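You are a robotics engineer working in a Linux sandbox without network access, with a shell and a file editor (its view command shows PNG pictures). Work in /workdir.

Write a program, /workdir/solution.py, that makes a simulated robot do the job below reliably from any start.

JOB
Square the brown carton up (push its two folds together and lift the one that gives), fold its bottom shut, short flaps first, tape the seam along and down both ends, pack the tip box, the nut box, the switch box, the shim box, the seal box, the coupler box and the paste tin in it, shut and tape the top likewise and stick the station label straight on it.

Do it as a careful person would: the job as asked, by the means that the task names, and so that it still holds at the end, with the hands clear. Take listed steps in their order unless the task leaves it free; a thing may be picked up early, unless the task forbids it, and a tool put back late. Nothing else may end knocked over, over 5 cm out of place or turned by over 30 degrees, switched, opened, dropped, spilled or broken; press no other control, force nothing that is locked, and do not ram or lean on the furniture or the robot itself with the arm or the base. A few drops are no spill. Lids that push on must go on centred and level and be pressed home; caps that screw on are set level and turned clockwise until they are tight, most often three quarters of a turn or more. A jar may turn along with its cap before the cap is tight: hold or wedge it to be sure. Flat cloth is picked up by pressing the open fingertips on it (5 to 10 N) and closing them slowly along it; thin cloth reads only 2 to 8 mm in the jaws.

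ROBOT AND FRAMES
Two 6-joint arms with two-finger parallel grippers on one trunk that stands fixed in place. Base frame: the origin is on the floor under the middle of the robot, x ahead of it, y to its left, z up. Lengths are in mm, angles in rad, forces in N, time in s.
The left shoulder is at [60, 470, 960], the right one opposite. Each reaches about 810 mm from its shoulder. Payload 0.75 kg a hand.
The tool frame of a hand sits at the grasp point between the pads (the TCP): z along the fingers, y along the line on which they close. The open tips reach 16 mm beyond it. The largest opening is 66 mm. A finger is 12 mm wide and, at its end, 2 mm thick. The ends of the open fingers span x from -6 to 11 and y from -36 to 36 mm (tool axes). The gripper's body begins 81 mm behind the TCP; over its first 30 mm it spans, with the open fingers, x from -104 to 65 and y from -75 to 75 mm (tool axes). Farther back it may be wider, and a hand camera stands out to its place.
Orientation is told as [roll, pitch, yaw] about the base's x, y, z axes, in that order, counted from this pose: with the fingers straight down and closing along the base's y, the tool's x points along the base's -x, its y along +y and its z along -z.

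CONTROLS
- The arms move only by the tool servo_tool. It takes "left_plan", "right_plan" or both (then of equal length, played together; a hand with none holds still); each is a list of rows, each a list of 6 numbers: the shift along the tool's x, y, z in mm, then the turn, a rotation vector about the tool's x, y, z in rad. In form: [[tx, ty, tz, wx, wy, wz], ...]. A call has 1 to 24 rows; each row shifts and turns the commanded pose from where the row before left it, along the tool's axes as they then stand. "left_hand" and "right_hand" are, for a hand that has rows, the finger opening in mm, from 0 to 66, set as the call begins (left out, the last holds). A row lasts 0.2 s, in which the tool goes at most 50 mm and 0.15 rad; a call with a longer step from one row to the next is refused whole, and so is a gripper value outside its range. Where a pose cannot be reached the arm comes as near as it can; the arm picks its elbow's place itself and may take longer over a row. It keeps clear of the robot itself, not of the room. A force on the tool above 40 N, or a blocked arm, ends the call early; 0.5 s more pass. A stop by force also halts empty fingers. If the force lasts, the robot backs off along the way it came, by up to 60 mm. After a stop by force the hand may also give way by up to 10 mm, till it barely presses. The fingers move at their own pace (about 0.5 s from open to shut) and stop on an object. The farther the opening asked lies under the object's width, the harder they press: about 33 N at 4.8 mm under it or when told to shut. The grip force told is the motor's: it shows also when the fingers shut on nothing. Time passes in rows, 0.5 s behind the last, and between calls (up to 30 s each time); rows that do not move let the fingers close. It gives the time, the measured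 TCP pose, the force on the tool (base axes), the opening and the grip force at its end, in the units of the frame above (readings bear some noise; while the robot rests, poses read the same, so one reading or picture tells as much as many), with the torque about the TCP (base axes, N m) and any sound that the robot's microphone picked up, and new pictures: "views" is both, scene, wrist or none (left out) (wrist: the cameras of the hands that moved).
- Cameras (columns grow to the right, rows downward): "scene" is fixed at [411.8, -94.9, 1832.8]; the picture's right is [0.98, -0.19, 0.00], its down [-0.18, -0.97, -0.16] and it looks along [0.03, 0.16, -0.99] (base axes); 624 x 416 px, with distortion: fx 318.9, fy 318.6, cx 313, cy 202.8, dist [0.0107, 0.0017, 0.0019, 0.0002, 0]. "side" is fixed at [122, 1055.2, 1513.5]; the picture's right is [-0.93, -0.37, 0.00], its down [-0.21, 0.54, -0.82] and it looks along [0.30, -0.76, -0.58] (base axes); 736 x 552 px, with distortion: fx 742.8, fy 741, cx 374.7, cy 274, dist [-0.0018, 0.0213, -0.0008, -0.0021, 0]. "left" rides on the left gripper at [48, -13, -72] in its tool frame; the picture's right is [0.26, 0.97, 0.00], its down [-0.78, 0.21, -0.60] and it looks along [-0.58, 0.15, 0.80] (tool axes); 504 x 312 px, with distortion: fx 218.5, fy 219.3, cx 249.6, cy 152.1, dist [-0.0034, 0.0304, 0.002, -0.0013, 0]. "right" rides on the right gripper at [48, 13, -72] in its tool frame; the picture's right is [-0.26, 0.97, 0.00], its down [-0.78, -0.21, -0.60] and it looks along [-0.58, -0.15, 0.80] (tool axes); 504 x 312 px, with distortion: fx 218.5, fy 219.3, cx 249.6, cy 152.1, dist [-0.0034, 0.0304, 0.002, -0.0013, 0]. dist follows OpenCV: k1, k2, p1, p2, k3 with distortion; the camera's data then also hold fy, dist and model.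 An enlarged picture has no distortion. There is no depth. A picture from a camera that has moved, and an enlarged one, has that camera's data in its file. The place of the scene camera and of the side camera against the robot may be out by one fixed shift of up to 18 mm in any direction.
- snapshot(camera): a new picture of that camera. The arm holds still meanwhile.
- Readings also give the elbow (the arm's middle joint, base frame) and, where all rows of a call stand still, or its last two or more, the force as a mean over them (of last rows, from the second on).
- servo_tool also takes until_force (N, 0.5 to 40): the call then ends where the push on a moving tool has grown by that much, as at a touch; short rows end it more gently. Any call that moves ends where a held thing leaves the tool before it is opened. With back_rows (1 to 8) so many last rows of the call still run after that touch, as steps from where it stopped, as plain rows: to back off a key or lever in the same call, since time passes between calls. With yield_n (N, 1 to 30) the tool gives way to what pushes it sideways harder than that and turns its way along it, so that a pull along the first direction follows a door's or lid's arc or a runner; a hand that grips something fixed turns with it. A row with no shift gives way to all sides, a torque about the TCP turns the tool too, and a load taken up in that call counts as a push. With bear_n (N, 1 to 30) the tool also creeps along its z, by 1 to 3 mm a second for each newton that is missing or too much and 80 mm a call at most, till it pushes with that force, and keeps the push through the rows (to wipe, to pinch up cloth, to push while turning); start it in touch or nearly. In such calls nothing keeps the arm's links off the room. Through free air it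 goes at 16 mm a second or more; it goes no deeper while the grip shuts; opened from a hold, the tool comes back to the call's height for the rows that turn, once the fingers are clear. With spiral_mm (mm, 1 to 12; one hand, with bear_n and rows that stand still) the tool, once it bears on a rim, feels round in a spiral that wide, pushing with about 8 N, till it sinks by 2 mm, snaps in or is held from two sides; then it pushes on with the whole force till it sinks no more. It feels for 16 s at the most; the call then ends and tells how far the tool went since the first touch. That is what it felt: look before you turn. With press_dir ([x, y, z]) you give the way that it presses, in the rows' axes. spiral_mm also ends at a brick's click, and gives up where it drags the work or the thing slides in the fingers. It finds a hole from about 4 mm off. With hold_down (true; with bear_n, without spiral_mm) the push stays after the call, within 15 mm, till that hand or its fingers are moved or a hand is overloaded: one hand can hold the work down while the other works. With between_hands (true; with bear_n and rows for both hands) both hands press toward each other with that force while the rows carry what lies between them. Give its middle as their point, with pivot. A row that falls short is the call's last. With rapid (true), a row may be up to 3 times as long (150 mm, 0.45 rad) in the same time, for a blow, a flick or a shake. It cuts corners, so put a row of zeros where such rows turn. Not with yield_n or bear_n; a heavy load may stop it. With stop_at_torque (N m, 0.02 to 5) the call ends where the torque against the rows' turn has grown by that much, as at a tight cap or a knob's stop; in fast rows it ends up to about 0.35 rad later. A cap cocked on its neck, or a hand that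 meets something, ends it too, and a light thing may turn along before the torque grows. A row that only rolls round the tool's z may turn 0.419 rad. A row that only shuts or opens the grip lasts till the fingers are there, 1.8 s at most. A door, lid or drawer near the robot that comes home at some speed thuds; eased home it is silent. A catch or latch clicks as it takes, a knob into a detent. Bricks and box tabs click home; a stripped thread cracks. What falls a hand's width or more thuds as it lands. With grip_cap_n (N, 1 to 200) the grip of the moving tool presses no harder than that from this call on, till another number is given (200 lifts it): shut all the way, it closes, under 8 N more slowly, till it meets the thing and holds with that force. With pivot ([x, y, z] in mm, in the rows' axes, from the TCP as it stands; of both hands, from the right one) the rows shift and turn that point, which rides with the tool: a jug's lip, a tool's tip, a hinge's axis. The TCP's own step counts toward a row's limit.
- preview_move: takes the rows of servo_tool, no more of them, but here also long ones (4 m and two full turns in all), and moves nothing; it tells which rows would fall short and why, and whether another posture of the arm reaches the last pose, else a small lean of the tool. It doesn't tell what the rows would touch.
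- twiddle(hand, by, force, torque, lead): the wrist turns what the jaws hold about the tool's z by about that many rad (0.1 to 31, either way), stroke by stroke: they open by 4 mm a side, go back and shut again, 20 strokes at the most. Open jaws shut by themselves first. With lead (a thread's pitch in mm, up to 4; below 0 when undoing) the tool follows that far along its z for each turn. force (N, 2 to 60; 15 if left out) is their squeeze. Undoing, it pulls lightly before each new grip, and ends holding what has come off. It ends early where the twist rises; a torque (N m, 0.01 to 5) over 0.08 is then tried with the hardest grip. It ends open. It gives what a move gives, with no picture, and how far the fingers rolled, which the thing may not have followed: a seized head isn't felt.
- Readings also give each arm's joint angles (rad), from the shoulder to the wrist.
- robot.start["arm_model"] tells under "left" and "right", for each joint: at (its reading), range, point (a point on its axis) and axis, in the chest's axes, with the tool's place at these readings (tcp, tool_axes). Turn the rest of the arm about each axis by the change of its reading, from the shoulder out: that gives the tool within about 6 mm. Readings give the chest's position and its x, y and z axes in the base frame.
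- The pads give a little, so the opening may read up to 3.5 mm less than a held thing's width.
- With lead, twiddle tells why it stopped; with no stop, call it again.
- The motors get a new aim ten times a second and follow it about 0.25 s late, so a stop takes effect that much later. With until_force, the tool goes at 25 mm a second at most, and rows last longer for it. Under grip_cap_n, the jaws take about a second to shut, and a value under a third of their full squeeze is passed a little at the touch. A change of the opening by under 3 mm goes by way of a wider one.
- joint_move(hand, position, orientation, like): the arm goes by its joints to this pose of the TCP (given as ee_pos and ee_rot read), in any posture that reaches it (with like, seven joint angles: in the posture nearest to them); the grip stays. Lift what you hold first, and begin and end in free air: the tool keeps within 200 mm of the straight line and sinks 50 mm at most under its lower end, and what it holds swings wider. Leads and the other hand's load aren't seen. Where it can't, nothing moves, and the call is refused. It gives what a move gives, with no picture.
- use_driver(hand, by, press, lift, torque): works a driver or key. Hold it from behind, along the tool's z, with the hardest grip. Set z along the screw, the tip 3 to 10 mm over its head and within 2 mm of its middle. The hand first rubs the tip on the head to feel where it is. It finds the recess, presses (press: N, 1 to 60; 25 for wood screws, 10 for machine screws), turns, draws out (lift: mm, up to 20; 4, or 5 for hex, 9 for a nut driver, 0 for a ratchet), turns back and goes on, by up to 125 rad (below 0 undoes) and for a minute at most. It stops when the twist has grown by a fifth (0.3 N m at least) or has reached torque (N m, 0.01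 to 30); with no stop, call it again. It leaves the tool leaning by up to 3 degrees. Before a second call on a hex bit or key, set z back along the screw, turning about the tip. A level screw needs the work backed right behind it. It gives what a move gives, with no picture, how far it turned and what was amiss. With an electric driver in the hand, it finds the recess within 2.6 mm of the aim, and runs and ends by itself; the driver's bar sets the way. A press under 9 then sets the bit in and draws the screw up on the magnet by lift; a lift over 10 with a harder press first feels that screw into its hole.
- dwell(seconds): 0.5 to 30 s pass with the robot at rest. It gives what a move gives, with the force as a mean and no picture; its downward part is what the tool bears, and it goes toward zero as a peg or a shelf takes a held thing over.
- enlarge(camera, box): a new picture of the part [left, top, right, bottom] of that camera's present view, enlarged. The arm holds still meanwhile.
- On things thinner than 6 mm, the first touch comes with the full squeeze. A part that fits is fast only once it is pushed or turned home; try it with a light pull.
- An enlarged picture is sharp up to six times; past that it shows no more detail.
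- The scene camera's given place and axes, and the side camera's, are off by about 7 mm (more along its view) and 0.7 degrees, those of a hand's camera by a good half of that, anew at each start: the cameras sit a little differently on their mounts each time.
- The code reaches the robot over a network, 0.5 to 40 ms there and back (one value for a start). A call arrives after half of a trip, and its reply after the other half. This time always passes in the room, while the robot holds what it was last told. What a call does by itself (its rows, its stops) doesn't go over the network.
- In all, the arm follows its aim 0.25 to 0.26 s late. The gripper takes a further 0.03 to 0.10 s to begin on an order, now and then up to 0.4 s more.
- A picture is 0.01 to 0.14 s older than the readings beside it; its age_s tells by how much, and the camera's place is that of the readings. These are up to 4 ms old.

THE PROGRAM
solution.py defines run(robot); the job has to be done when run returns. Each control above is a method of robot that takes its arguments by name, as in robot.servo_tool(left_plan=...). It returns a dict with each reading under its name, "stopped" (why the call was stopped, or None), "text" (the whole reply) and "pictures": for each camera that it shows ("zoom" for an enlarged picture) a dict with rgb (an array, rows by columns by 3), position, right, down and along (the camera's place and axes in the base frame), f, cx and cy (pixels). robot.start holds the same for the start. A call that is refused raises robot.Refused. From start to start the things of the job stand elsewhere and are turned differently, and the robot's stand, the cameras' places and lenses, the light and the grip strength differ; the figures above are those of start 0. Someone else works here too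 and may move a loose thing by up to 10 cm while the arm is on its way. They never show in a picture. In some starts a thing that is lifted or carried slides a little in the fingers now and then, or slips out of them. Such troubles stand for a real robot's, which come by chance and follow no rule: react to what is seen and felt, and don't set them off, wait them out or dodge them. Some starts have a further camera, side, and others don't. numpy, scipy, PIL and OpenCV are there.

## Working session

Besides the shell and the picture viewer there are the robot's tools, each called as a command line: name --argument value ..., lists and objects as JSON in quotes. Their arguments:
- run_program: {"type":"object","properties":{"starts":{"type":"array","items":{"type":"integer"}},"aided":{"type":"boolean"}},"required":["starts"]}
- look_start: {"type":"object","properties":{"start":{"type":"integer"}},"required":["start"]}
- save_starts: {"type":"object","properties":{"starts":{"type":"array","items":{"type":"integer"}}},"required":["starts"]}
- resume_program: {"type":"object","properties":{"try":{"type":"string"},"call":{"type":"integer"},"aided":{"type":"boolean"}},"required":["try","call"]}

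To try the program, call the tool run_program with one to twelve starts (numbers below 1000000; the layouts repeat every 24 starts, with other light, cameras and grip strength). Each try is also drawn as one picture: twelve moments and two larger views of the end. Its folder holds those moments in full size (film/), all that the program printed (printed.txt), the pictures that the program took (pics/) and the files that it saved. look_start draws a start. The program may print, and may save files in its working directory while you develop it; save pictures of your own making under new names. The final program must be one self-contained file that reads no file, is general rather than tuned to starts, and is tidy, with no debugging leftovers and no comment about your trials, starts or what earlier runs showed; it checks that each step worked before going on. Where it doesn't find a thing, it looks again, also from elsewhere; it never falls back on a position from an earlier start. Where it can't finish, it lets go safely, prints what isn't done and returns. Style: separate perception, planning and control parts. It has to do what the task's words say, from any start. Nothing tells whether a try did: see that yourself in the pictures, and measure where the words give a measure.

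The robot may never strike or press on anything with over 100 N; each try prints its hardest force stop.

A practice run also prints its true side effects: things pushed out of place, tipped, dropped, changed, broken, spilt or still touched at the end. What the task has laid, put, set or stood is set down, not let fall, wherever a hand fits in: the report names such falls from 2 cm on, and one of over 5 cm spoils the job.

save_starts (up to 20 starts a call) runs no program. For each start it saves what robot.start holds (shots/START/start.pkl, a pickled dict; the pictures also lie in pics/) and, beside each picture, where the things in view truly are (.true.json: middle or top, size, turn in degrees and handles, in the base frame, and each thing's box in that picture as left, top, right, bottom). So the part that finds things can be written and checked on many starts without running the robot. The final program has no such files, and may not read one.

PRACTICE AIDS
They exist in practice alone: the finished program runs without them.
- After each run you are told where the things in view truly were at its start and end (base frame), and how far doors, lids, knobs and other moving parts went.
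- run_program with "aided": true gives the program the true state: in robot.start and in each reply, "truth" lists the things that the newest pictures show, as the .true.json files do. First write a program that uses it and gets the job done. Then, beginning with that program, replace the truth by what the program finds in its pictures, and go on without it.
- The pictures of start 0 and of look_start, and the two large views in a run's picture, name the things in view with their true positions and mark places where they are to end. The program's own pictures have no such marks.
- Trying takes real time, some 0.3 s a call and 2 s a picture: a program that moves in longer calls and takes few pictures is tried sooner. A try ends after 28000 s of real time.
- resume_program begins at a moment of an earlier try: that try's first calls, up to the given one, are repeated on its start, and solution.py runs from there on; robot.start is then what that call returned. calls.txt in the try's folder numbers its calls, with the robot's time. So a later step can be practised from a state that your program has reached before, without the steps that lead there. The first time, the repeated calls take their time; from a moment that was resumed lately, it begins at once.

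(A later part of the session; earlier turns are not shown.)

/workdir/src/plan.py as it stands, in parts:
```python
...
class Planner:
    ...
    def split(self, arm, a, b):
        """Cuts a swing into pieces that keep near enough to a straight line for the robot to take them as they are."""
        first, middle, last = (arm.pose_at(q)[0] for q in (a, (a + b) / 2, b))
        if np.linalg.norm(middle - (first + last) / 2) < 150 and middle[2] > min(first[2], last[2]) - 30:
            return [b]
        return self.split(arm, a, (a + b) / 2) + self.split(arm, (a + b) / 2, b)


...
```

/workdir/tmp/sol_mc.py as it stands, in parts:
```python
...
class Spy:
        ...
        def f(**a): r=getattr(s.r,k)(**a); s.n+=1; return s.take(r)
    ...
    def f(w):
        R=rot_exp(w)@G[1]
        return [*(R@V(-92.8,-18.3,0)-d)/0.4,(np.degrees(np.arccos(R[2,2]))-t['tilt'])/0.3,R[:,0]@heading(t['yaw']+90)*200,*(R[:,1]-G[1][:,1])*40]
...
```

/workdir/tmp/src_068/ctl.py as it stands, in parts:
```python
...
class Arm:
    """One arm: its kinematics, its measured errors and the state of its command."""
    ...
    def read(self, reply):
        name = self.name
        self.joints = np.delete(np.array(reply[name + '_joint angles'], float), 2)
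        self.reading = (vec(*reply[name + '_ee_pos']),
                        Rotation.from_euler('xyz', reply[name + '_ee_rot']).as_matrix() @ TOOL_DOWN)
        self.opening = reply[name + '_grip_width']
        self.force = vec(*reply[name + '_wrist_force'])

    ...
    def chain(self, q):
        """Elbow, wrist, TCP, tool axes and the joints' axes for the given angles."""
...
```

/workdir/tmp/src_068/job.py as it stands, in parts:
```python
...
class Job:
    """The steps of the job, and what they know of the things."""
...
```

View /workdir/tmp/a.png

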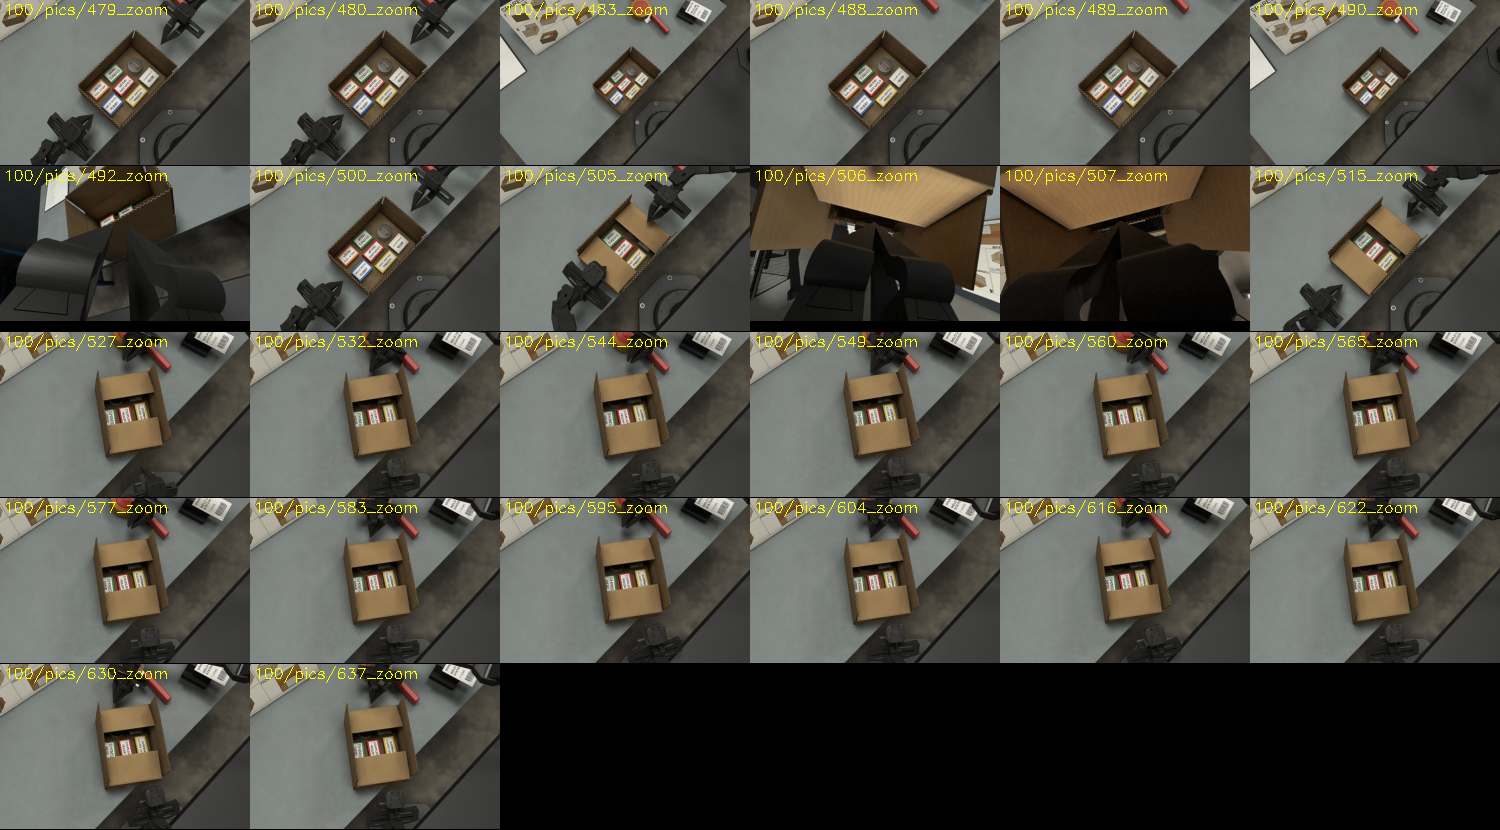

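```bash
cd /workdir; grep -l "was blocked" runs/*/printed.txt runs/*/dev.txt 2>/dev/null | head -20; cat dev/drypatch.py; cat dryall; grep -A14 "STEP 19" runs/067_start76/dev.txt | cut -c1-250
```

```text
runs/034_start13/printed.txt
runs/068_start100/printed.txt
_g=Rig.grip
def _grip(s,arm,opening,**k):
    _g(s,arm,opening,**k)
    if opening==0:
        import inspect; L=inspect.currentframe().f_back.f_locals
        s.robot.r.A[arm.name].opening=arm.opening=L['good'].size[1]-1 if 'good' in L else 22 if 'gun' in L else 3
Rig.grip=_grip
Rig.bear=lambda *a:None
Job.listening=lambda *a:contextlib.nullcontext(0)
import os
if os.environ.get('SEED'):
    RNG=np.random.default_rng(int(os.environ['SEED'])); _at=Job.attempt; _cy=Job.carry; _mh2=Eyes.measure_hold
    def _attempt(s,*a): _at(s,*a)
    def _carry(s,x,y,yaw,roll=0,force=5):
        k=1 if roll else min(1,0.3+abs(yaw-s.carton.state[2])/50); _cy(s,x,y,yaw,roll,force)
        lo,hi=((-8,-5,-3),(15,7,3)) if roll else ((-7,-13,-11),(11,14,-2)) if force>10 else ((-7,-12,-4),(5,6,3)) if yaw>100 else ((-3,-8,-1),(15,6,9))
        s.carton.state[:3]+=k*RNG.uniform(lo,hi); s.carton.state[3]=RNG.uniform(86,94)
    Job.carry=_carry
    def _wrap(name,lo,hi,flaps=None):
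        f=getattr(Job,name)
        def g(s):
            f(s); s.carton.state[:3]+=RNG.uniform(lo,hi)
            if flaps: s.carton.flaps[[1,3]]=RNG.uniform(*flaps,2)
        setattr(Job,name,g)
    _wrap('square',(-10,-15,-8),(12,15,4)); _wrap('fold_short_flaps',(-3,-4,-2),(7,4,2),(65,85)); _wrap('fold_long_flaps',(-4,-3,-1),(11,8,6))
    def _hold(s,gun): gun.hold[:]=RNG.uniform((-190,34.5,-7,27),(-173,34.5,4,41)); gun.arm.take(gun)
    Eyes.measure_hold=_hold; _cg=Job.check_gun
    def _check(s): s.gun.state+=RNG.uniform((-5,-8,-2),(12,8,2)); return _cg(s)
    Job.check_gun=_check
_gv=Arm.give.fget; Arm.give=property(lambda s:_gv(s)*(0,0,1))
#!/bin/bash
printf '%s\n' ${@:-0 1 2 3 4 5 6 7 8 9 10 11 13} | OMP_NUM_THREADS=1 OPENBLAS_NUM_THREADS=1 xargs -P2 -I{} sh -c './dry {} 2>&1 | cut -c1-700' | sort -n
[474 763s] STEP 19 turning the carton to the tape gun
[474 763s] carry [446. -50. 150.] {'force': 16}
[474 763s] plan left 0.89 ('touch_wall', {'spin': 180, 'out': (60, 60), 'first': 0, 'last': 0}, array([ 0.2,  0.6,  2. , -1.8, -1. ,  0.7])) 0.2s slack 0.57 q2@17/20 step 0.27 room (17, 10, 'sph48@[212.  70. 827.]')
[477 772s] plan right 0.30 ('touch_wall', {'spin': 180, 'out': (35, 35), 'first': 0, 'last': 40}, array([0.6, 0.6, 1.6, 0.8, 0.8, 1.6])) 2.7s slack 0.12 q2@19/20 step 0.12 room (6, 9, 'sph44@[ 651. -243.  818.]')
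[481 781s] see carton True 0.99 140 [436.3  61.4  91.6  88.2   0.    0.   73.8   0.   74.6] ERR [ 2.1  1.9 -0.  -1.  -0.   nan -1.3  nan  1.1]
[482 784s]   mv l [432. 203. 801.] give [-0.  1. -2.] F [-5.  2.  2.] g0 r [441. -82. 802.] give [ 0. -1. -0.] F [-6. -3.  3.] g0 C [434.  59.  92.  89.   0.  nan  75.  nan  74.]
[483 785s]   mv l [433. 189. 802.] give [-0. -0. -0.] F [-5.  3.  4.] g0 r [442. -69. 802.] give [ 2. -1. -1.] F [-6. -7.  3.] g0 C [434.  60.  92.  89.   0.  nan  75.  nan  73.]
[484 786s]   mv l [433. 188. 801.] give [-0. -0. -1.] F [-4. 14.  4.] g0 r [441. -69. 800.] give [ 1. -2. -2.] F [  1. -16.   3.] g0 C [434.  60.  92.  89.   0.  nan  75.  nan  73.]
[485 789s]   mv l [376. 120. 801.] give [-0.  5. -4.] F [ -2.  13. -10.] g0 r [ 507. -102.  805.] give [-1.  3.  0.] F [ -1. -18.   1.] g0 C [431.   5. 118.  89.   0.  nan  75.  nan  73.]
[486 791s]   mv l [345.  21. 801.] give [ 9.  7. -1.] F [-16.  19.   7.] g0 r [ 561. -119.  804.] give [ 4. -5.  2.] F [  2. -12.   3.] g0 C [444. -57. 144.  89.   0.  nan  75.  nan  73.]
[487 793s]   mv l [339.  15. 801.] give [ 3.  2. -1.] F [-1.  4.  2.] g0 r [ 562. -118.  802.] give [ 4. -4.  0.] F [ 0. -1.  2.] g0 C [443. -58. 144.  89.   0.  nan  75.  nan  73.]
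[488 794s]   mv l [315.  26. 820.] give [ 1.  0. -2.] F [ 3. -7. -6.] g0 r [ 579. -127.  822.] give [-0. -0. -0.] F [-14.  -3.   3.] g0 C [443. -58. 144.  89.   0.  nan  75.  nan  73.]
[489 794s] see carton True 0.84 121 [446.3 -56.8 145.9  90.8   0.    0.   73.8   0.   74.6] ERR [ 3.3  1.7  1.5  1.6 -0.1  nan -1.2  nan  1.3]
[490 797s] STEP 20 folding the long top flaps
[490 797s] plan left 0.99 ('pinch_far', {'pitch': 15}, array([ 1.1,  0.3,  2.3,  0.5, -0.9, -0.3])) 0.0s slack 0.47 q2@14/15 step 0.17 room (12, 3, 'sph52@[186.  93. 882.]')
```

```bash
cd /workdir && ./mk && cat >> dev/drypatch.py <<'E'
if os.environ.get('LEAD'):
    _rt=Arm.row_to; MX={}; _at2=Job.attempt
    def _row(s,j,p):
        r=_rt(s,j,p); d=np.linalg.norm(s.command[0]-s.chain(j)[2]); import inspect
        fn=[f.function for f in inspect.stack(0) if f.function in vars(Job)]; k=s.name[0]+fn[-1]
        MX[k]=max(MX.get(k,(0,)),(round(d),round(float(np.degrees(np.abs(s.lead).max())),1))); return r
    Arm.row_to=_row
    import atexit,sys; atexit.register(lambda:sys.stdout.write(str({k:v for k,v in MX.items() if v[0]>30})+'\n'))
E
for n in 4 0 1 11; do LEAD=1 ./dry $n 2>&1 | tail -1 & [ $n = 0 ] && wait; done; wait; cat runs/034_start13/printed.txt | head -5
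```

```text
{'lsquare': (39, 5.1), 'rsquare': (52, 5.0), 'lpresent': (42, 2.4), 'rpresent': (76, 6.9), 'rfetch_gun': (37, 2.5), 'rtape': (71, 5.4), 'ltape': (31, 2.3), 'rreturn_gun': (42, 2.8), 'rslide_back': (34, 2.5), 'lpack': (34, 2.4)}
{'lsquare': (35, 4.5), 'rsquare': (60, 5.9), 'lpresent': (42, 2.4), 'rpresent': (78, 7.1), 'rfetch_gun': (34, 2.5), 'rtape': (75, 5.5), 'rreturn_gun': (43, 2.8), 'rslide_back': (35, 2.6), 'lpack': (36, 2.4)}
{'lsquare': (40, 5.1), 'rsquare': (64, 6.0), 'lpresent': (42, 2.4), 'rpresent': (76, 6.9), 'rfetch_gun': (32, 2.2), 'rtape': (71, 5.4), 'ltape': (31, 2.3), 'rreturn_gun': (36, 2.6), 'rslide_back': (34, 2.5), 'lpack': (36, 2.4)}
{'rsquare': (48, 4.7), 'lsquare': (43, 5.4), 'lpresent': (39, 2.7), 'rpresent': (68, 6.6), 'rtape': (65, 5.1), 'rslide_back': (31, 2.4)}
     C [420.   21.9 876.2] u az 91.4 el 0.0 w [   0.    0. -100.] a 87.7 bb=-2 fb=-1 lb=74 rb=72
     C [439.7  -4.  876.2] u az 127.8 el -0.0 w [   0.   -0. -100.] a 92.5 bb=-2 fb=-1 lb=74 rb=72
  !! 20 ['stopped in row 7 (left hand): the arm was blocked (hand on something outside); the commanded pose is now the measured one']
#20 l tip [533.4  95.4 997.6] give [0. 0. 0.] F [-6.3  4.9 -1.5] g 0.0
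#20 r tip [412.5 -44.2 992.1] give [0. 0. 0.] F [4.7 3.7 0.7] g 0.0
```

```bash
cd /workdir && for s in 96 97; do sed -n 75,135p runs/068_start$s/calls.txt | awk '{printf "%s:%s:%s ",$1,$2,substr($4,1,3)}'; echo; done; ls runs/068_start96/pics | grep png | tr '\n' ' ' | sed 's/.png//g' | cut -c400-700; grep -A26 "STEP 1 " runs/067_start72/dev.txt | grep -v plan| cut -c1-200
```

```text
75:79.4:enl 76:79.5:enl 77:79.6:enl 78:79.8:enl 79:81.4:ser 80:83.2:joi 81:84.4:ser 82:86.2:joi 83:86.2:enl 84:89.4:ser 85:91.6:ser 86:92.7:ser 87:93.8:ser 88:95.6:ser 89:96.9:ser 90:98.8:ser 91:101.2:ser 92:101.9:ser 93:103.0:ser 94:104.7:ser 95:105.5:ser 96:105.5:enl 97:114.2:enl 98:116.3:ser 99:117.7:joi 100:117.7:enl 101:120.6:ser 102:121.9:ser 103:123.9:ser 104:123.9:enl 105:126.7:joi 106:126.8:enl 107:130.1:ser 108:131.4:ser 109:133.5:ser 110:133.5:enl 111:136.8:ser 112:137.7:joi 113:139.1:ser 114:140.2:joi 115:140.2:enl 116:143.5:ser 117:145.6:ser 118:146.8:ser 119:147.9:ser 120:149.6:ser 121:150.9:ser 122:152.8:ser 123:156.0:ser 124:157.3:ser 125:159.2:ser 126:161.4:ser 127:163.9:ser 128:174.4:dwe 129:177.1:ser 130:179.7:ser 131:179.7:enl 132:179.7:sna 133:183.9:ser 134:185.9:joi 135:187.9:joi 
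75:81.6:enl 76:81.7:enl 77:81.8:enl 78:82.0:enl 79:82.1:enl 80:82.2:enl 81:84.2:ser 82:85.6:joi 83:87.1:joi 84:87.1:enl 85:90.2:ser 86:91.5:ser 87:93.4:ser 88:93.4:enl 89:96.6:ser 90:98.4:joi 91:99.7:ser 92:101.0:joi 93:101.0:enl 94:104.1:ser 95:106.2:ser 96:107.3:ser 97:108.5:ser 98:110.2:ser 99:111.5:ser 100:113.4:ser 101:116.6:ser 102:117.9:ser 103:119.8:ser 104:122.0:ser 105:124.6:ser 106:135.1:dwe 107:137.8:ser 108:140.3:ser 109:140.4:enl 110:140.4:sna 111:144.5:ser 112:146.5:joi 113:148.6:joi 114:150.2:ser 115:151.8:joi 116:155.6:ser 117:159.2:ser 118:160.5:joi 119:160.5:enl 120:163.2:ser 121:164.3:ser 122:165.7:ser 123:168.8:ser 124:172.0:ser 125:173.1:ser 126:174.6:ser 127:174.6:enl 128:178.2:ser 129:179.6:joi 130:181.0:joi 131:182.2:joi 132:183.7:ser 133:185.0:joi 134:186.9:joi 135:188.1:joi 
1_zoom 083_zoom 084_zoom 085_zoom 086_zoom 087_zoom 088_zoom 089_zoom 090_zoom 096_zoom 112_zoom 113_zoom 117_zoom 122_zoom 124_zoom 129_zoom 135_zoom 154_zoom 155_left 165_zoom 174_zoom 184_zoom 190_zoom 191_zoom 192_zoom 198_zoom 207_zoom 216_zoom 217_zoom 218_zoom 237_zoom 243_zoom 246_zoom 253_zo
[79 87s] STEP 1 squaring the carton up
[80 89s]   mv l [ 343.  555. 1068.] give [-1. -0. -3.] F [-2. -0. -1.] g0 C 0
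[82 92s]   mv r [ 349. -556. 1072.] give [-1.  0. -1.] F [-1.  1.  2.] g62 C [424.  44.  95.   2.  90.   0.   0.  nan  nan]
[84 94s] see carton True 1.00 141 [420.9  45.5  94.9   2.   90.    0.    0.    0.    0. ] ERR [-2.8  1.9  0.2  0.   0.1  nan  0.   nan  nan]
[85 97s]   mv l [422. 260. 760.] give [ 2. -2. -0.] F [2. 0. 3.] g0 r [ 418. -141.  812.] give [-0. -0.  0.] F [0. 0. 3.] g62 C [424.  44.  95.   2.  90.  nan   0.  nan  nan]
[86 99s]   mv l [422. 260. 743.] give [ 2. -2.  2.] F [-4.  3.  4.] g0 r [ 420. -140.  749.] give [2. 0. 4.] F [-1. -2. 11.] g62 C [424.  43.  95.   2.  90.  nan   0.  nan  nan]
[87 100s]   mv r [ 419. -141.  757.] give [ 0. -1. -1.] F [ 1.  1. -6.] g62 C [424.  43.  95.   2.  90.  nan   0.  nan  nan]
[88 101s]   mv r [ 420. -130.  758.] give [ 2. -2.  1.] F [-7. -7.  2.] g62 C [424.  44.  94.   2.  90.  nan   0.  nan  nan]
[89 103s]   mv l [422. 260. 742.] give [ 2. -3.  1.] F [-3. 15.  7.] g0 r [ 420. -128.  757.] give [ 2.  1. -1.] F [  6. -10.   6.] g64 C [429.  45.  93.   2.  90.  nan   0.  nan  nan]
[90 104s]   mv r [ 414. -126.  778.] give [-4. -0. -4.] F [  7. -10.  -4.] g64 C [426.  46.  93.   9.  90.  nan   0.  nan  nan]
[91 106s]   mv l [422. 260. 742.] give [ 1. -2.  1.] F [1. 9. 6.] g0 r [ 420. -106.  845.] give [4. 1. 4.] F [-0. -9. -2.] g63 C [428.  56.  93.  32.  90.  nan   0.  nan  nan]
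[92 109s]   mv l [422. 228. 743.] give [-1. -4.  0.] F [-3.  3.  3.] g0 r [403.  -7. 931.] give [-5.  8.  4.] F [ -7. -10.  -1.] g62 C [421.  91.  92.  88.  90.  nan   0.  nan  nan]
[93 111s]   mv r [403.  -8. 930.] give [-5.  7.  2.] F [ 6.  5. 11.] g61 C [421.  91.  92.  88.  90.  nan   0.  nan  nan]
[94 113s]   mv l [421. 273. 810.] give [ 1.  0. -0.] F [ 7. -2. -6.] g0 r [402.  30. 929.] give [-2.  1.  1.] F [-4. -7.  7.] g61 C [420. 109.  92.  99.  90.  nan   0.  nan  nan]
[95 115s]   mv l [411. 372. 900.] give [ 1. -0. -0.] F [-0. -1. -5.] g0 C [420. 110.  92.  99.  90.  nan   0.   0.  nan]
[96 118s]   mv r [396. 125. 889.] give [-1.  1.  4.] F [-3. -5.  7.] g62 C [421. 162.  93. 135.  90.  nan   0.   0.  nan]
[98 131s]   mv r [403.  11. 930.] give [-3.  2.  1.] F [8. 9. 4.] g62 C [420.  96.  94.  96.  90.  nan  -0.   0.  nan]
[99 133s]   mv r [409. -31. 997.] give [-0. -0. -1.] F [ 1.  2. -6.] g62 C [420.  92.  94.  93.  90.  nan  -0.   0.  nan]
[101 133s] see carton True 0.99 134 [416.8  93.9  93.8  91.7  90.    0.    0.    0.    0. ] ERR [-3.1  1.6  0.1 -1.5  0.   nan  0.   nan  nan]
```

```bash
cd /workdir && cat > solution.py <<'E'
def run(robot):
    r = robot.start
    print(r['text'][:1100])
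    for cam in ('left','right'):
        r = robot.snapshot(camera=cam)
    r = robot.snapshot(camera='scene')
    for t in r['truth']:
        if 'carton' in t['name'] and 'flap' not in t['name']: print(t)
E
cp solution.py tmp/peek.py; ./vv 4 runs/068_start96/pics/{096,112,113,117,122,124,129,135}_zoom.png
```

```text
(no output)
```

resume_program --try "068_start96" --call 90 --aided true

```text
start 96: the program ran to its end; ended at 99 s after 3 calls; force stops 0; side effects: spares right is still touched; spares back is still touched; spares left is still touched; picture: runs/070_start96/film.png
truly, at the start (base frame, mm): brown carton middle [417.0, 128.0, 742.0], turned -85.0 degrees; tip box middle [384.0, 328.0, 756.0], turned -64.0 degrees; brown carton inside top [372.0, 124.0, 828.0], turned -85.0 degrees; nut box middle [384.0, 428.0, 758.0], turned -70.0 degrees; switch box middle [450.0, 333.0, 754.0], turned -89.0 degrees; shim box middle [479.0, 428.0, 751.0], turned -85.0 degrees; seal box middle [545.0, 310.0, 755.0], turned -95.0 degrees; coupler box middle [551.0, 404.0, 755.0], turned -109.0 degrees; paste tin middle [641.0, 255.0, 757.0], turned -64.0 degrees; station label middle [633.0, -436.0, 815.0], turned -86.0 degrees; brown carton back bottom flap middle [337.0, -49.0, 752.0], turned to 0.0 degrees (shut 90.0, open 0.0); brown carton right bottom flap middle [344.0, -84.0, 745.0], turned to -0.0 degrees (shut 90.0, open 0.0); brown carton back wall middle [431.0, -41.0, 752.0], turned to 178.0 degrees (shut 90.0, open 0.0); brown carton front bottom flap middle [323.0, 120.0, 742.0], turned to 0.0 degrees (shut 90.0, open 0.0); brown carton right wall middle [434.0, -76.0, 745.0], turned to 2.0 degrees (shut 90.0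, open 0.0); brown carton left bottom flap middle [324.0, 156.0, 749.0], turned to 0.0 degrees (shut 90.0, open 0.0)
truly, at the end (base frame, mm): brown carton middle [421.0, 130.0, 765.0], turned -84.0 degrees; tip box middle [384.0, 328.0, 756.0], turned -64.0 degrees; brown carton inside top [375.0, 143.0, 850.0], turned -84.0 degrees; nut box middle [384.0, 428.0, 758.0], turned -70.0 degrees; switch box middle [450.0, 333.0, 754.0], turned -89.0 degrees; shim box middle [479.0, 428.0, 751.0], turned -85.0 degrees; seal box middle [545.0, 310.0, 755.0], turned -95.0 degrees; coupler box middle [551.0, 404.0, 755.0], turned -109.0 degrees; paste tin middle [641.0, 255.0, 757.0], turned -64.0 degrees; station label middle [633.0, -436.0, 815.0], turned -86.0 degrees; brown carton right wall middle [441.0, -69.0, 807.0], turned to 2.0 degrees (shut 90.0, open 0.0); brown carton left wall middle [417.0, 166.0, 765.0], turned to 2.1 degrees (shut 90.0, open 0.0); brown carton right bottom flap middle [352.0, -78.0, 807.0], turned to -0.0 degrees (shut 90.0, open 0.0); brown carton back wall middle [438.0, -34.0, 807.0], turned to 178.0 degrees (shut 90.0, open 0.0); brown carton left bottom flap middle [328.0, 157.0, 765.0], turned to 0.0 degrees (shut 90.0, open 0.0); brown carton right top flap middle [531.0, -60.0, 807.0], turned to -0.0 degrees (shut 90.0, open 0.0)
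truly, parts that move: brown carton back bottom flap turns from 90 (shut) to 0 (open) degrees: 0 at the start, 0 to 0 on the way, 0 at the end; brown carton right bottom flap turns from 90 (shut) to 0 (open) degrees: -0 at the start, -0 to -0 on the way, -0 at the end; brown carton back wall turns from 90 (shut) to 0 (open) degrees: 178 at the start, 178 to 178 on the way, 178 at the end; brown carton front bottom flap turns from 90 (shut) to 0 (open) degrees: 0 at the start, 0 to 0 on the way, 0 at the end; brown carton right wall turns from 90 (shut) to 0 (open) degrees: 2 at the start, 2 to 2 on the way, 2 at the end; brown carton left bottom flap turns from 90 (shut) to 0 (open) degrees: 0 at the start, 0 to 0 on the way, 0 at the end; brown carton left wall turns from 90 (shut) to 0 (open) degrees: 2 at the start, 2 to 2.1 on the way, 2.1 at the end; brown carton left top flap turns from 90 (shut) to 0 (open) degrees: 0 at the start, 0 to 0 on the way, 0 at the end
t: 98.8
left_ee_pos: [383.3, 256.6, 754.4]
left_ee_rot: [-0.028, 0.41, 1.581]
left_wrist_force: [-2.8, 12.2, 12.8]
left_ft_torque: [0.0, 0.01, -0.09]
left_grip_width: 0.0
left_grip_force: 25.3
left_joint angles: [0.398, 0.489, 0.0, 2.128, 0.871, 0.483, 1.211]
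left_elbow: [237.9, 395.3, 1196.9]
right_ee_pos: [431.2, -129.2, 855.2]
right_ee_rot: [0.382, -0.023, 0.107]
right_wrist_force: [0.8, -15.7, -1.7]
right_ft_torque: [-0.67, -0.15, 0.22]
right_grip_width: 64.0
right_grip_force: 7.0
right_joint angles: [0.618, 0.518, 0.0, 1.576, 0.421, 0.88, 0.262]
right_elbow: [223.1, -354.1, 1191.0]
left joints allow a turn about the tool's z of: [4.189, -1.745]
right joints allow a turn about the tool's z of: [2.793, -3.316]
chest position: [-0.1, -0.3, 959.9]
chest axes: [[1.0, 0.0, 0.0003], [0.0, 1.0, 0.0002], [-0.0003, -0.0002, 1.0]]
{'name': 'brown carton', 'centre': [421.0, 130.0, 765.0], 'size': [240.0, 101.0, 4.0], 'yaw': -84.0, 'tilt': 11, 'foot_top_z': [740.0, 790.0]}
{'name': 'brown carton inside', 'top': [375.0, 143.0, 850.0], 'size': [228.0, 158.0], 'yaw': -84.0}
{'name': 'brown carton right wall', 'centre': [441.0, -69.0, 807.0], 'moves': 'turns', 'axis': [-0.99, -0.1, 0.0], 'pivot': [433.0, 14.0, 790.0], 'now': 2.0, 'shut_open': [90.0, 0.0]}
{'name': 'brown carton left wall', 'centre': [417.0, 166.0, 765.0], 'moves': 'turns', 'axis': [-0.99, -0.1, 0.0], 'pivot': [426.0, 83.0, 782.0], 'now': 2.1, 'shut_open': [90.0, 0.0]}
{'name': 'brown carton back wall', 'centre': [438.0, -34.0, 807.0], 'moves': 'turns', 'axis': [-0.99, -0.1, 0.0], 'pivot': [449.0, -151.0, 829.0], 'now': 178.0, 'shut_open': [90.0, 0.0]}
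```

View /workdir/tmp/a.png

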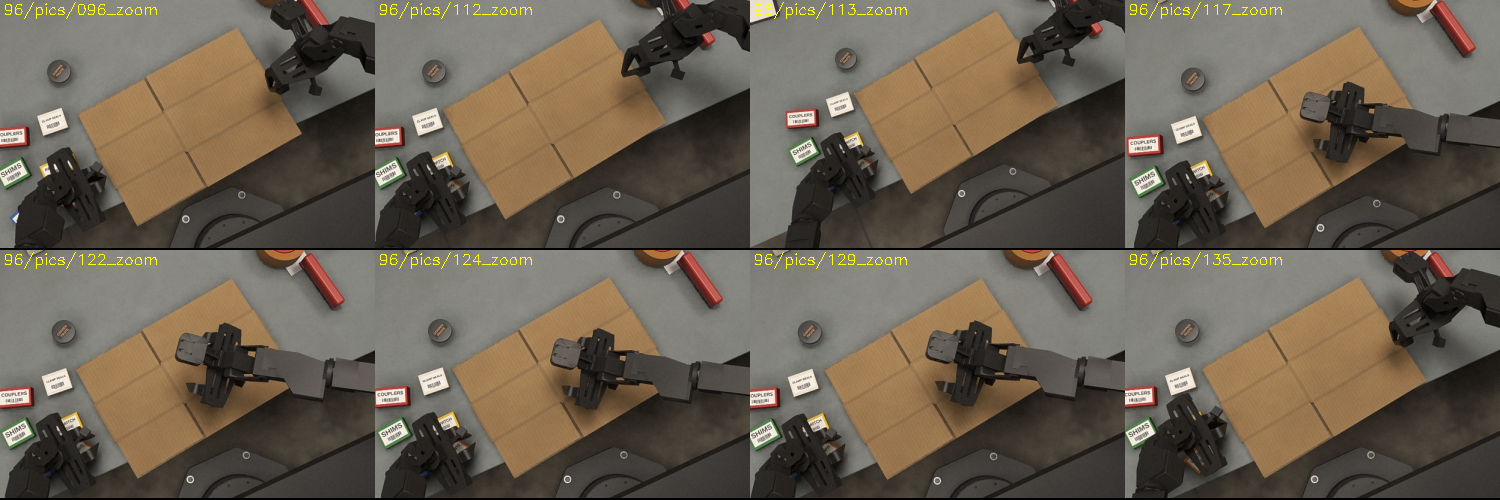

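```bash
cd /workdir && ./mk final; python3 - <<'E'
import glob,re,numpy as np
for f in sorted(glob.glob('runs/06[1-7]_start*/dev.txt')):
    t=open(f).read()
    if 'STEP 1 ' not in t or 'STEP 2 ' not in t: continue
    s=t.split('STEP 1 ')[1].split('STEP')[0]
    L=[l for l in s.split('\n') if ' mv ' in l][-11:-7]
    out=[]
    for l in L:
        a=[np.array(x.split(),float) for x in re.findall(r'\[([-\d. na]+)\]',l)]
        if len(a)==7: out.append('gap%3.0f F%3.0f/%3.0f lz%3.0f a%3.0f'%(a[4][1]-a[1][1],a[2][1],a[5][1],a[2][2],a[6][3]))
        elif len(a)==4: out.append('g%3.0f,%3.0f F%3.0f a%3.0f'%(a[1][1],a[1][2],a[2][1],a[3][3]))
    print(f[5:-8].replace('start','').ljust(7),' | '.join(out))
E
```

```text
061_0   g -1, -1 F -6 a  2 | gap  3 F 17/-16 lz  6 a  2 | g -1, -3 F-10 a  9 | gap  3 F 10/ -9 lz  4 a 32
061_1   g -1, -0 F -4 a  2 | gap  3 F 16/-15 lz 10 a  2 | g  0, -4 F-11 a  9 | gap  3 F 10/ -9 lz  7 a 32
061_10  g -1, -1 F -6 a  2 | gap  2 F 17/-14 lz  6 a  2 | g -2, -3 F-11 a  8 | gap  0 F 11/-13 lz  7 a 31
061_13  g -1, -1 F -6 a  2 | gap  3 F 16/-15 lz  9 a  2 | g -1, -5 F-11 a  9 | gap  3 F  8/ -8 lz  5 a 32
061_5   g -2, -1 F -6 a  2 | gap  5 F 13/-20 lz 11 a  2 | g  3,  1 F -7 a 11 | gap  5 F  7/ -5 lz  3 a 32
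061_6   g -0,  0 F -5 a  2 | gap  4 F 17/-15 lz  6 a  2 | g  0, -3 F -8 a  9 | gap  2 F 11/-10 lz  8 a 31
062_13  g -1, -1 F -5 a  2 | gap  3 F 14/-15 lz  7 a  2 | g -0, -4 F-10 a  9 | gap  4 F  8/ -9 lz  6 a 32
062_25  g -0, -1 F -5 a  2 | gap  3 F 16/-14 lz  9 a  2 | g -1, -5 F-11 a  9 | gap  3 F  9/ -7 lz  6 a 32
062_26  g -1, -1 F -5 a  2 | gap  4 F 14/-12 lz 10 a  2 | g  0, -2 F-11 a  9 | gap  4 F 10/ -7 lz  6 a 31
062_27  g -2, -2 F -5 a  2 | gap  1 F 15/-14 lz  5 a  2 | g -1, -3 F-11 a  9 | gap  3 F 11/ -8 lz  3 a 32
062_28  g -2, -1 F -5 a  2 | gap  1 F 13/-17 lz 10 a  2 | g -1, -2 F-14 a 10 | gap  3 F  8/ -4 lz  6 a 33
062_30  g -1,  0 F -6 a  2 | gap  2 F 17/-14 lz  6 a  2 | g -1, -4 F -9 a  9 | gap  2 F 10/ -9 lz  5 a 32
062_31  g -1, -0 F -5 a  2 | gap  2 F 12/-14 lz  9 a  2 | g -1, -3 F-10 a  8 | gap  1 F 10/ -8 lz  7 a 30
062_32  g -2, -0 F -6 a  2 | gap  3 F 14/-17 lz 10 a  2 | g -1, -3 F-12 a  9 | gap  2 F 10/ -7 lz  8 a 31
062_33  g -0,  0 F -7 a  2 | gap  3 F 16/-15 lz  7 a  2 | g -0, -4 F -9 a  9 | gap  3 F 10/ -7 lz  6 a 32
062_34  g -1, -1 F -5 a  2 | gap  2 F 16/-10 lz  7 a  2 | g -1, -3 F -9 a  8 | gap  0 F  9/ -8 lz  6 a 31
062_35  g -2, -1 F -6 a  2 | gap  5 F 16/-17 lz  7 a  2 | g  1, -3 F -8 a 10 | gap  4 F 10/ -8 lz  7 a 32
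062_36  g -0, -1 F -6 a  2 | gap  4 F 15/-14 lz  8 a  2 | g -1, -5 F-12 a  8 | gap  2 F 10/ -9 lz  3 a 31
063_28  g -2,  0 F -4 a  2 | gap  0 F 14/-18 lz 12 a  2 | g -2, -2 F-12 a  9 | gap  1 F  9/ -8 lz  7 a 32
063_48  g -2, -1 F -7 a  2 | gap  2 F 17/-17 lz  8 a  2 | g -2, -4 F-12 a  9 | gap  1 F  9/ -8 lz  6 a 32
063_49  g -2, -1 F -6 a  2 | gap  3 F 16/-18 lz  7 a  2 | g -0, -4 F-12 a  9 | gap  1 F 10/ -8 lz  6 a 31
063_50  g -1, -0 F -5 a  2 | gap  4 F 14/-13 lz  8 a  2 | g  0, -3 F-11 a  9 | gap  5 F  7/ -7 lz  2 a 31
063_51  g -1, -0 F -6 a  2 | gap  7 F 14/-18 lz  3 a  2 | g -0, -4 F-12 a  8 | gap  7 F  9/ -6 lz  3 a 32
063_53  g -2, -1 F -5 a  2 | gap  6 F 14/-15 lz  6 a  2 | g  2, -1 F -9 a 10 | gap  6 F 10/ -6 lz  9 a 31
063_54  g -0, -1 F -6 a  2 | gap  2 F 16/-16 lz  7 a  2 | g  1, -3 F -9 a  9 | gap  0 F 11/ -9 lz  5 a 31
063_55  g -2,  0 F -6 a  2 | gap  3 F 11/-14 lz  5 a  2 | g -0, -3 F-11 a  9 | gap  3 F 10/ -7 lz  7 a 31
063_56  g -1, -0 F -6 a  2 | gap  3 F 15/-14 lz  9 a  2 | g -1, -3 F-12 a  8 | gap  3 F  9/ -6 lz  4 a 31
063_57  g -1, -0 F -6 a  2 | gap  6 F 15/-14 lz  8 a  2 | g  1, -5 F -9 a  8 | gap  5 F  8/ -7 lz  5 a 31
063_58  g -1, -1 F -5 a  2 | gap  4 F 18/-11 lz  8 a  2 | g -1, -4 F -9 a  8 | gap  0 F 10/-11 lz  6 a 31
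063_59  g -1, -0 F -6 a  2 | gap  4 F 17/-10 lz  8 a  2 | g  0, -1 F-11 a  9 | gap  4 F  9/ -6 lz  6 a 32
067_28  g -2,  0 F -4 a  2 | gap  1 F 15/-16 lz 10 a  2 | g -2, -2 F-14 a 10 | gap  2 F  9/ -7 lz  8 a 32
067_72  g -2,  1 F -7 a  2 | gap  4 F 15/-10 lz  7 a  2 | g -0, -4 F-10 a  9 | gap  3 F  9/ -9 lz  6 a 32
067_73  g -1, -1 F -4 a  2 | gap  3 F 15/-18 lz  9 a  2 | g -1, -3 F -9 a  9 | gap  3 F 10/ -7 lz  6 a 32
067_74  g -1, -0 F -5 a  2 | gap  4 F 15/-14 lz  8 a  2 | g -0, -3 F-13 a  9 | gap  4 F 10/ -6 lz  6 a 31
067_75  g -1, -1 F -6 a  2 | gap  3 F 14/-16 lz  5 a  2 | g  0, -3 F-13 a  9 | gap  4 F  9/ -4 lz  1 a 33
067_76  g -1,  0 F -6 a  2 | gap  2 F 17/-18 lz  9 a  2 | g  0, -3 F-13 a  9 | gap  2 F 10/ -8 lz  6 a 32
067_77  g -1, -1 F -5 a  2 | gap  8 F 12/-18 lz  6 a  2 | g  4, -3 F-10 a 10 | gap  9 F  9/ -4 lz  5 a 32
067_78  g -1, -1 F -6 a  2 | gap  2 F 16/-14 lz 10 a  2 | g -1, -4 F-10 a  9 | gap  2 F 10/-10 lz  6 a 32
067_79  g -2, -1 F -5 a  2 | gap  2 F 13/-18 lz  6 a  2 | g  0, -2 F-10 a 10 | gap  3 F 12/ -8 lz 10 a 32
067_81  g -1,  1 F -4 a  2 | gap  6 F 17/-16 lz 10 a  2 | g  1, -3 F -8 a 10 | gap  5 F  9/ -7 lz  4 a 32
067_82  g -3, -2 F -6 a  2 | gap  1 F 14/-14 lz  4 a  2 | g -3, -3 F-10 a  9 | gap  0 F 10/-11 lz  4 a 31
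067_83  g -1, -1 F -6 a  2 | gap  5 F 16/-14 lz  7 a  2 | g  1, -4 F -8 a  9 | gap  5 F  9/ -3 lz  4 a 32
```

```bash
cd /workdir && ./mk last=2 retry; ./vv 3 runs/070_start96/pics/*_{left,right,scene}.png; ls runs/070_start96/pics | grep png | tail -4
```

```text
107_left.png
108_right.png
109_scene.png
```

run_program --starts '[96]' --aided true

```text
start 96: the program ran to its end; ended at 174 s after 130 calls; force stops 1, the hardest at 40 N; side effects: none; picture: runs/071_start96/film.png
truly, at the start (base frame, mm): brown carton middle [417.0, 128.0, 742.0], turned -85.0 degrees; tip box middle [384.0, 328.0, 756.0], turned -64.0 degrees; brown carton inside top [372.0, 124.0, 828.0], turned -85.0 degrees; nut box middle [384.0, 428.0, 758.0], turned -70.0 degrees; switch box middle [450.0, 333.0, 754.0], turned -89.0 degrees; shim box middle [479.0, 428.0, 751.0], turned -85.0 degrees; seal box middle [545.0, 310.0, 755.0], turned -95.0 degrees; coupler box middle [551.0, 404.0, 755.0], turned -109.0 degrees; paste tin middle [641.0, 255.0, 757.0], turned -64.0 degrees; station label middle [633.0, -436.0, 815.0], turned -86.0 degrees; brown carton back bottom flap middle [337.0, -49.0, 752.0], turned to 0.0 degrees (shut 90.0, open 0.0); brown carton right bottom flap middle [344.0, -84.0, 745.0], turned to -0.0 degrees (shut 90.0, open 0.0); brown carton back wall middle [431.0, -41.0, 752.0], turned to 178.0 degrees (shut 90.0, open 0.0); brown carton front bottom flap middle [323.0, 120.0, 742.0], turned to 0.0 degrees (shut 90.0, open 0.0); brown carton right wall middle [434.0, -76.0, 745.0], turned to 2.0 degrees (shut 90.0, open 0.0); brown carton left bottom flap middle [324.0, 156.0, 749.0], turned to 0.0 degrees (shut 90.0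, open 0.0)
truly, at the end (base frame, mm): brown carton middle [440.0, 93.0, 742.0], turned -83.0 degrees; tip box middle [384.0, 328.0, 756.0], turned -64.0 degrees; brown carton inside top [396.0, 88.0, 828.0], turned -83.0 degrees; nut box middle [384.0, 428.0, 758.0], turned -70.0 degrees; switch box middle [450.0, 333.0, 754.0], turned -89.0 degrees; shim box middle [479.0, 428.0, 751.0], turned -85.0 degrees; seal box middle [545.0, 310.0, 755.0], turned -95.0 degrees; coupler box middle [551.0, 404.0, 755.0], turned -109.0 degrees; paste tin middle [641.0, 255.0, 757.0], turned -64.0 degrees; station label middle [633.0, -436.0, 815.0], turned -86.0 degrees; brown carton back wall middle [439.0, 103.0, 915.0], turned to 86.9 degrees (shut 90.0, open 0.0); brown carton back bottom flap middle [346.0, 91.0, 915.0], turned to 0.4 degrees (shut 90.0, open 0.0); brown carton left wall middle [425.0, 219.0, 828.0], turned to 93.2 degrees (shut 90.0, open 0.0); brown carton right wall middle [454.0, -23.0, 829.0], turned to 93.2 degrees (shut 90.0, open 0.0); brown carton right bottom flap middle [365.0, -34.0, 828.0], turned to -0.0 degrees (shut 90.0, open 0.0); brown carton left top flap middle [514.0, 230.0, 828.0], turned to 0.2 degrees (shut 90.0, open 0.0)
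truly, parts that move: brown carton back bottom flap turns from 90 (shut) to 0 (open) degrees: 0 at the start, 0 to 0.4 on the way, 0.4 at the end; brown carton right bottom flap turns from 90 (shut) to 0 (open) degrees: -0 at the start, -0.1 to -0 on the way, -0 at the end; brown carton back wall turns from 90 (shut) to 0 (open) degrees: 178 at the start, 45 to 178 on the way, 86.9 at the end; brown carton front bottom flap turns from 90 (shut) to 0 (open) degrees: 0 at the start, -0.1 to 0 on the way, 0 at the end; brown carton right wall turns from 90 (shut) to 0 (open) degrees: 2 at the start, 2 to 135 on the way, 93.2 at the end; brown carton left bottom flap turns from 90 (shut) to 0 (open) degrees: 0 at the start, 0 to 0.2 on the way, 0.2 at the end; brown carton left wall turns from 90 (shut) to 0 (open) degrees: 2 at the start, 2 to 135 on the way, 93.2 at the end; brown carton left top flap turns from 90 (shut) to 0 (open) degrees: 0 at the start, 0 to 0.3 on the way, 0.2 at the end
While squaring the carton up: a move ended early (stopped in row 10 (left hand): the force on the tool passed its limit at 40 N (the readings are from after the stop); the commanded pose is now the measured one)
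OK t=174 real=267
```

```bash
cd /workdir && grep -A40 "STEP 1 " runs/071_start96/dev.txt | cut -c1-200 | head -40; grep " cal " runs/071_start96/dev.txt
```

```text
[79 82s] STEP 1 squaring the carton up
[79 82s] plan left 0.32 ('stop_fold', {'along': -18}, array([0.4, 0.3, 2.1, 0.6, 0.7, 1.5])) 0.1s slack 0.69 q2@7/8 step 0.10 room (2, 1, 'sph16@[398. 290. 781.]')
[79 82s] plan right 0.95 ('fork_fold', {'along': -18}, array([0.6, 0.5, 1.6, 0.3, 1. , 0.4])) 0.1s slack 0.31 q3@25/26 step 0.10 room (24, 1, 'sph12@[ 436. -191.  772.]')
[79 82s] plan left 0.32 ('stop_fold', {'along': -18}, array([0.4, 0.3, 2.1, 0.6, 0.7, 1.5])) 0.0s slack 0.69 q2@7/8 step 0.10 room (2, 1, 'sph16@[398. 290. 781.]')
[79 82s] plan right 0.95 ('fork_fold', {'along': -18}, array([0.6, 0.5, 1.6, 0.3, 1. , 0.4])) 0.1s slack 0.31 q3@25/26 step 0.10 room (24, 1, 'sph12@[ 436. -191.  772.]')
[79 82s] plan left 0.32 ('stop_fold', {'along': -18}, array([0.4, 0.3, 2.1, 0.6, 0.7, 1.5])) 0.1s slack 0.69 q2@7/8 step 0.10 room (2, 1, 'sph16@[398. 290. 781.]')
[79 82s] plan right 0.95 ('fork_fold', {'along': -18}, array([0.6, 0.5, 1.6, 0.3, 1. , 0.4])) 0.1s slack 0.31 q3@25/26 step 0.10 room (24, 1, 'sph12@[ 436. -191.  772.]')
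[79 82s] plan left 0.32 ('stop_fold', {'along': -18}, array([0.4, 0.3, 2.1, 0.6, 0.7, 1.5])) 0.1s slack 0.69 q2@7/8 step 0.10 room (2, 1, 'sph16@[398. 290. 781.]')
[79 82s] plan right 0.95 ('fork_fold', {'along': -18}, array([0.6, 0.5, 1.6, 0.3, 1. , 0.4])) 0.1s slack 0.31 q3@25/26 step 0.10 room (24, 1, 'sph12@[ 436. -191.  772.]')
[80 84s]   mv l [ 344.  555. 1069.] give [-2. -0. -4.] F [-2. -1.  0.] g0 C 0
[82 87s]   mv r [ 347. -559. 1071.] give [-1. -0. -2.] F [-1. -0.  1.] g62 C [424.  43.  95.   2.  90.   0.   0.  nan  nan]
[84 88s] see carton True 0.91 124 [423.6  42.3  95.    2.   90.    0.    0.    0.    0. ] ERR [-0.2 -1.2  0.2  0.   0.1  nan  0.   nan  nan]
[85 92s]   mv l [386. 255. 760.] give [-1. -1.  0.] F [0. 0. 4.] g0 r [ 422. -143.  811.] give [ 0.  0. -0.] F [1. 0. 3.] g62 C [424.  43.  95.   2.  90.  nan  nan  nan  nan]
[86 94s]   mv l [387. 253. 745.] give [ 1. -3.  4.] F [-6.  5. 14.] g0 r [ 423. -143.  749.] give [1. 1. 5.] F [-3. -3. 11.] g62 C [424.  43.  95.   2.  90.  nan  nan  nan  -0.]
[87 95s]   mv r [ 423. -143.  758.] give [1. 1. 0.] F [ 4.  3. -5.] g62 C [424.  42.  94.   2.  90.  nan  nan  nan  -0.]
[88 96s]   mv r [ 422. -135.  757.] give [ 1. -3. -1.] F [-7. -7.  2.] g62 C [424.  42.  94.   2.  90.  nan  nan  nan  nan]
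[89 98s]   mv l [388. 253. 745.] give [ 1. -3.  4.] F [-4. 16. 15.] g0 r [ 421. -134.  756.] give [ 0. -2. -2.] F [ -0. -19.   6.] g64 C [424.  42.  94.   2.  90.  nan  nan  nan  nan]
[90 99s]   mv r [ 418. -133.  776.] give [-2. -5. -6.] F [  8. -13.  -6.] g65 C [423.  43.  94.   2.  90.  nan  nan  nan  nan]
[91 101s]   mv l [389. 255. 744.] give [ 2. -0.  3.] F [-6. 13. 14.] g0 r [ 432. -124.  841.] give [ 13. -15.  -0.] F [  0. -16.  -2.] g64 C [430.  49.  96.   2.  90.  nan  nan  nan  -0.]
[92 104s]   !! ['stopped in row 10 (left hand): the force on the tool passed its limit at 40 N (the readings are from after the stop); the commanded pose is now the measured one']
[92 104s]   mv l [398. 259. 745.] give [0. 0. 0.] F [1. 0. 3.] g0 r [ 457. -103.  908.] give [0. 0. 0.] F [5. 2. 1.] g62 C [446.  64.  99.   2.  90.  nan  nan  nan  -0.]
[92] PRINT While squaring the carton up: a move ended early (stopped in row 10 (left hand): the force on the tool passed its limit at 40 N (the readings are from after the stop); the commanded pose is
[93 104s]   mv l [398. 260. 745.] give [0. 0. 0.] F [-3.  2.  3.] g0 C [446.  64.  99.   2.  90.  nan  nan  nan  -0.]
[94 106s]   mv l [398. 260. 745.] give [-0.  0. -0.] F [-1.  1.  2.] g14 C [449.  64.  98.   2.  90.  nan  nan  nan  -0.]
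[95 108s]   mv l [397. 283. 804.] give [ 3. -2.  5.] F [ 6. -3. -6.] g14 C [450.  57.  97.   2.  90.  nan   0.  nan  nan]
[96 108s]   mv r [ 458. -102.  907.] give [ 0.  1. -1.] F [8. 6. 0.] g62 C [450.  57.  97.   2.  90.  nan   0.  nan  nan]
[98 108s] see carton True 0.39 42 [449.8  55.9  97.8   2.   90.    0.    0.    0.    0. ] ERR [-0.1 -0.9  0.4  0.  -0.2  nan -0.3  nan  nan]
[98 108s] plan left -0.14 ('stop_fold', {'along': 0}, array([0.3, 0.3, 2. , 0.6, 0.7, 1.6])) 0.0s slack 0.65 q2@7/8 step 0.09 room (-2, 1, 'sph12@[428. 295. 768.]')
[98 108s] plan right 0.53 ('fork_fold', {'along': -36}, array([0.6, 0.5, 1.4, 0.2, 1.1, 0.4])) 0.1s slack 0.14 q3@25/26 step 0.11 room (24, 1, 'sph12@[ 456. -180.  772.]')
[98 108s] plan left 0.48 ('stop_fold', {'along': 0}, array([0.4, 0.3, 2. , 0.6, 0.7, 1.6])) 0.1s slack 0.64 q2@7/8 step 0.09 room (3, 1, 'sph16@[430. 292. 781.]')
[98 108s] plan right 0.88 ('fork_fold', {'along': -36}, array([0.6, 0.5, 1.5, 0.3, 1.1, 0.3])) 0.1s slack 0.25 q3@25/26 step 0.10 room (24, 1, 'sph12@[ 456. -192.  772.]')
[98 108s] pair DRAG carton [  0. -12.   0.]
[98 108s] plan right 0.84 ('press_top', {'side': -45, 'lean': 30}, array([ 0.9,  0.9,  1.1, -0. ,  0.7,  0. ])) 0.1s slack 0.24 q2@4/9 step 0.07 room (20, 1, 'sph15@[402.  64. 780.]')
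[99 118s]   mv r [ 455. -102.  908.] give [-2.  1. -0.] F [-1.  1. -3.] g66 C [450.  57.  97.   2.  90.  nan   0.  nan  nan]
[101 119s] see carton True 0.87 146 [449.7  56.   97.7   2.   90.    0.    0.    0.    0. ] ERR [-0.3 -0.8  0.2  0.  -0.1  nan  nan -0.4  nan]
[102 122s]   mv r [451.  58. 760.] give [2. 2. 7.] F [ -7. -11.   8.] g66 C [452.  59.  97.   2.  90.  nan  nan   0.  nan]
[103 123s]   mv r [448.  52. 760.] give [-2.  8.  9.] F [ 7. 12.  4.] g66 C [449.  53.  97.   2.  90.  nan  nan   0.  nan]
[104 125s]   mv r [450.  45. 844.] give [0. 2. 1.] F [ 2.  3. -5.] g66 C [449.  50.  97.   2.  90.  nan  nan   0.  nan]
[105 125s] see carton True 0.86 147 [448.5  49.1  97.5   2.   90.    0.    0.    0.    0. ] ERR [-0.3 -0.9  0.3  0.  -0.   nan  nan -0.4  nan]
[105 125s] plan left 0.25 ('stop_fold', {'along': 0}, array([0.4, 0.3, 2. , 0.6, 0.7, 1.6])) 0.1s slack 0.64 q2@7/8 step 0.09 room (0, 1, 'sph12@[427. 288. 768.]')
[79 82s] cal left [-1.1 -0.9  0.5  3.   0.8 -0.1] [ 1.5  3.5 -1.7] [ 2.5 -3.8  6.6  0.2 -0.1 -0.1] 332.0
[79 82s] cal right [-0.1 -0.3 -0.   0.8 -0.   1.1] [-0.6 -3.  -3.1] [ 6.7  4.6  3.8  0.4 -0.1 -0.2] 332.0
```

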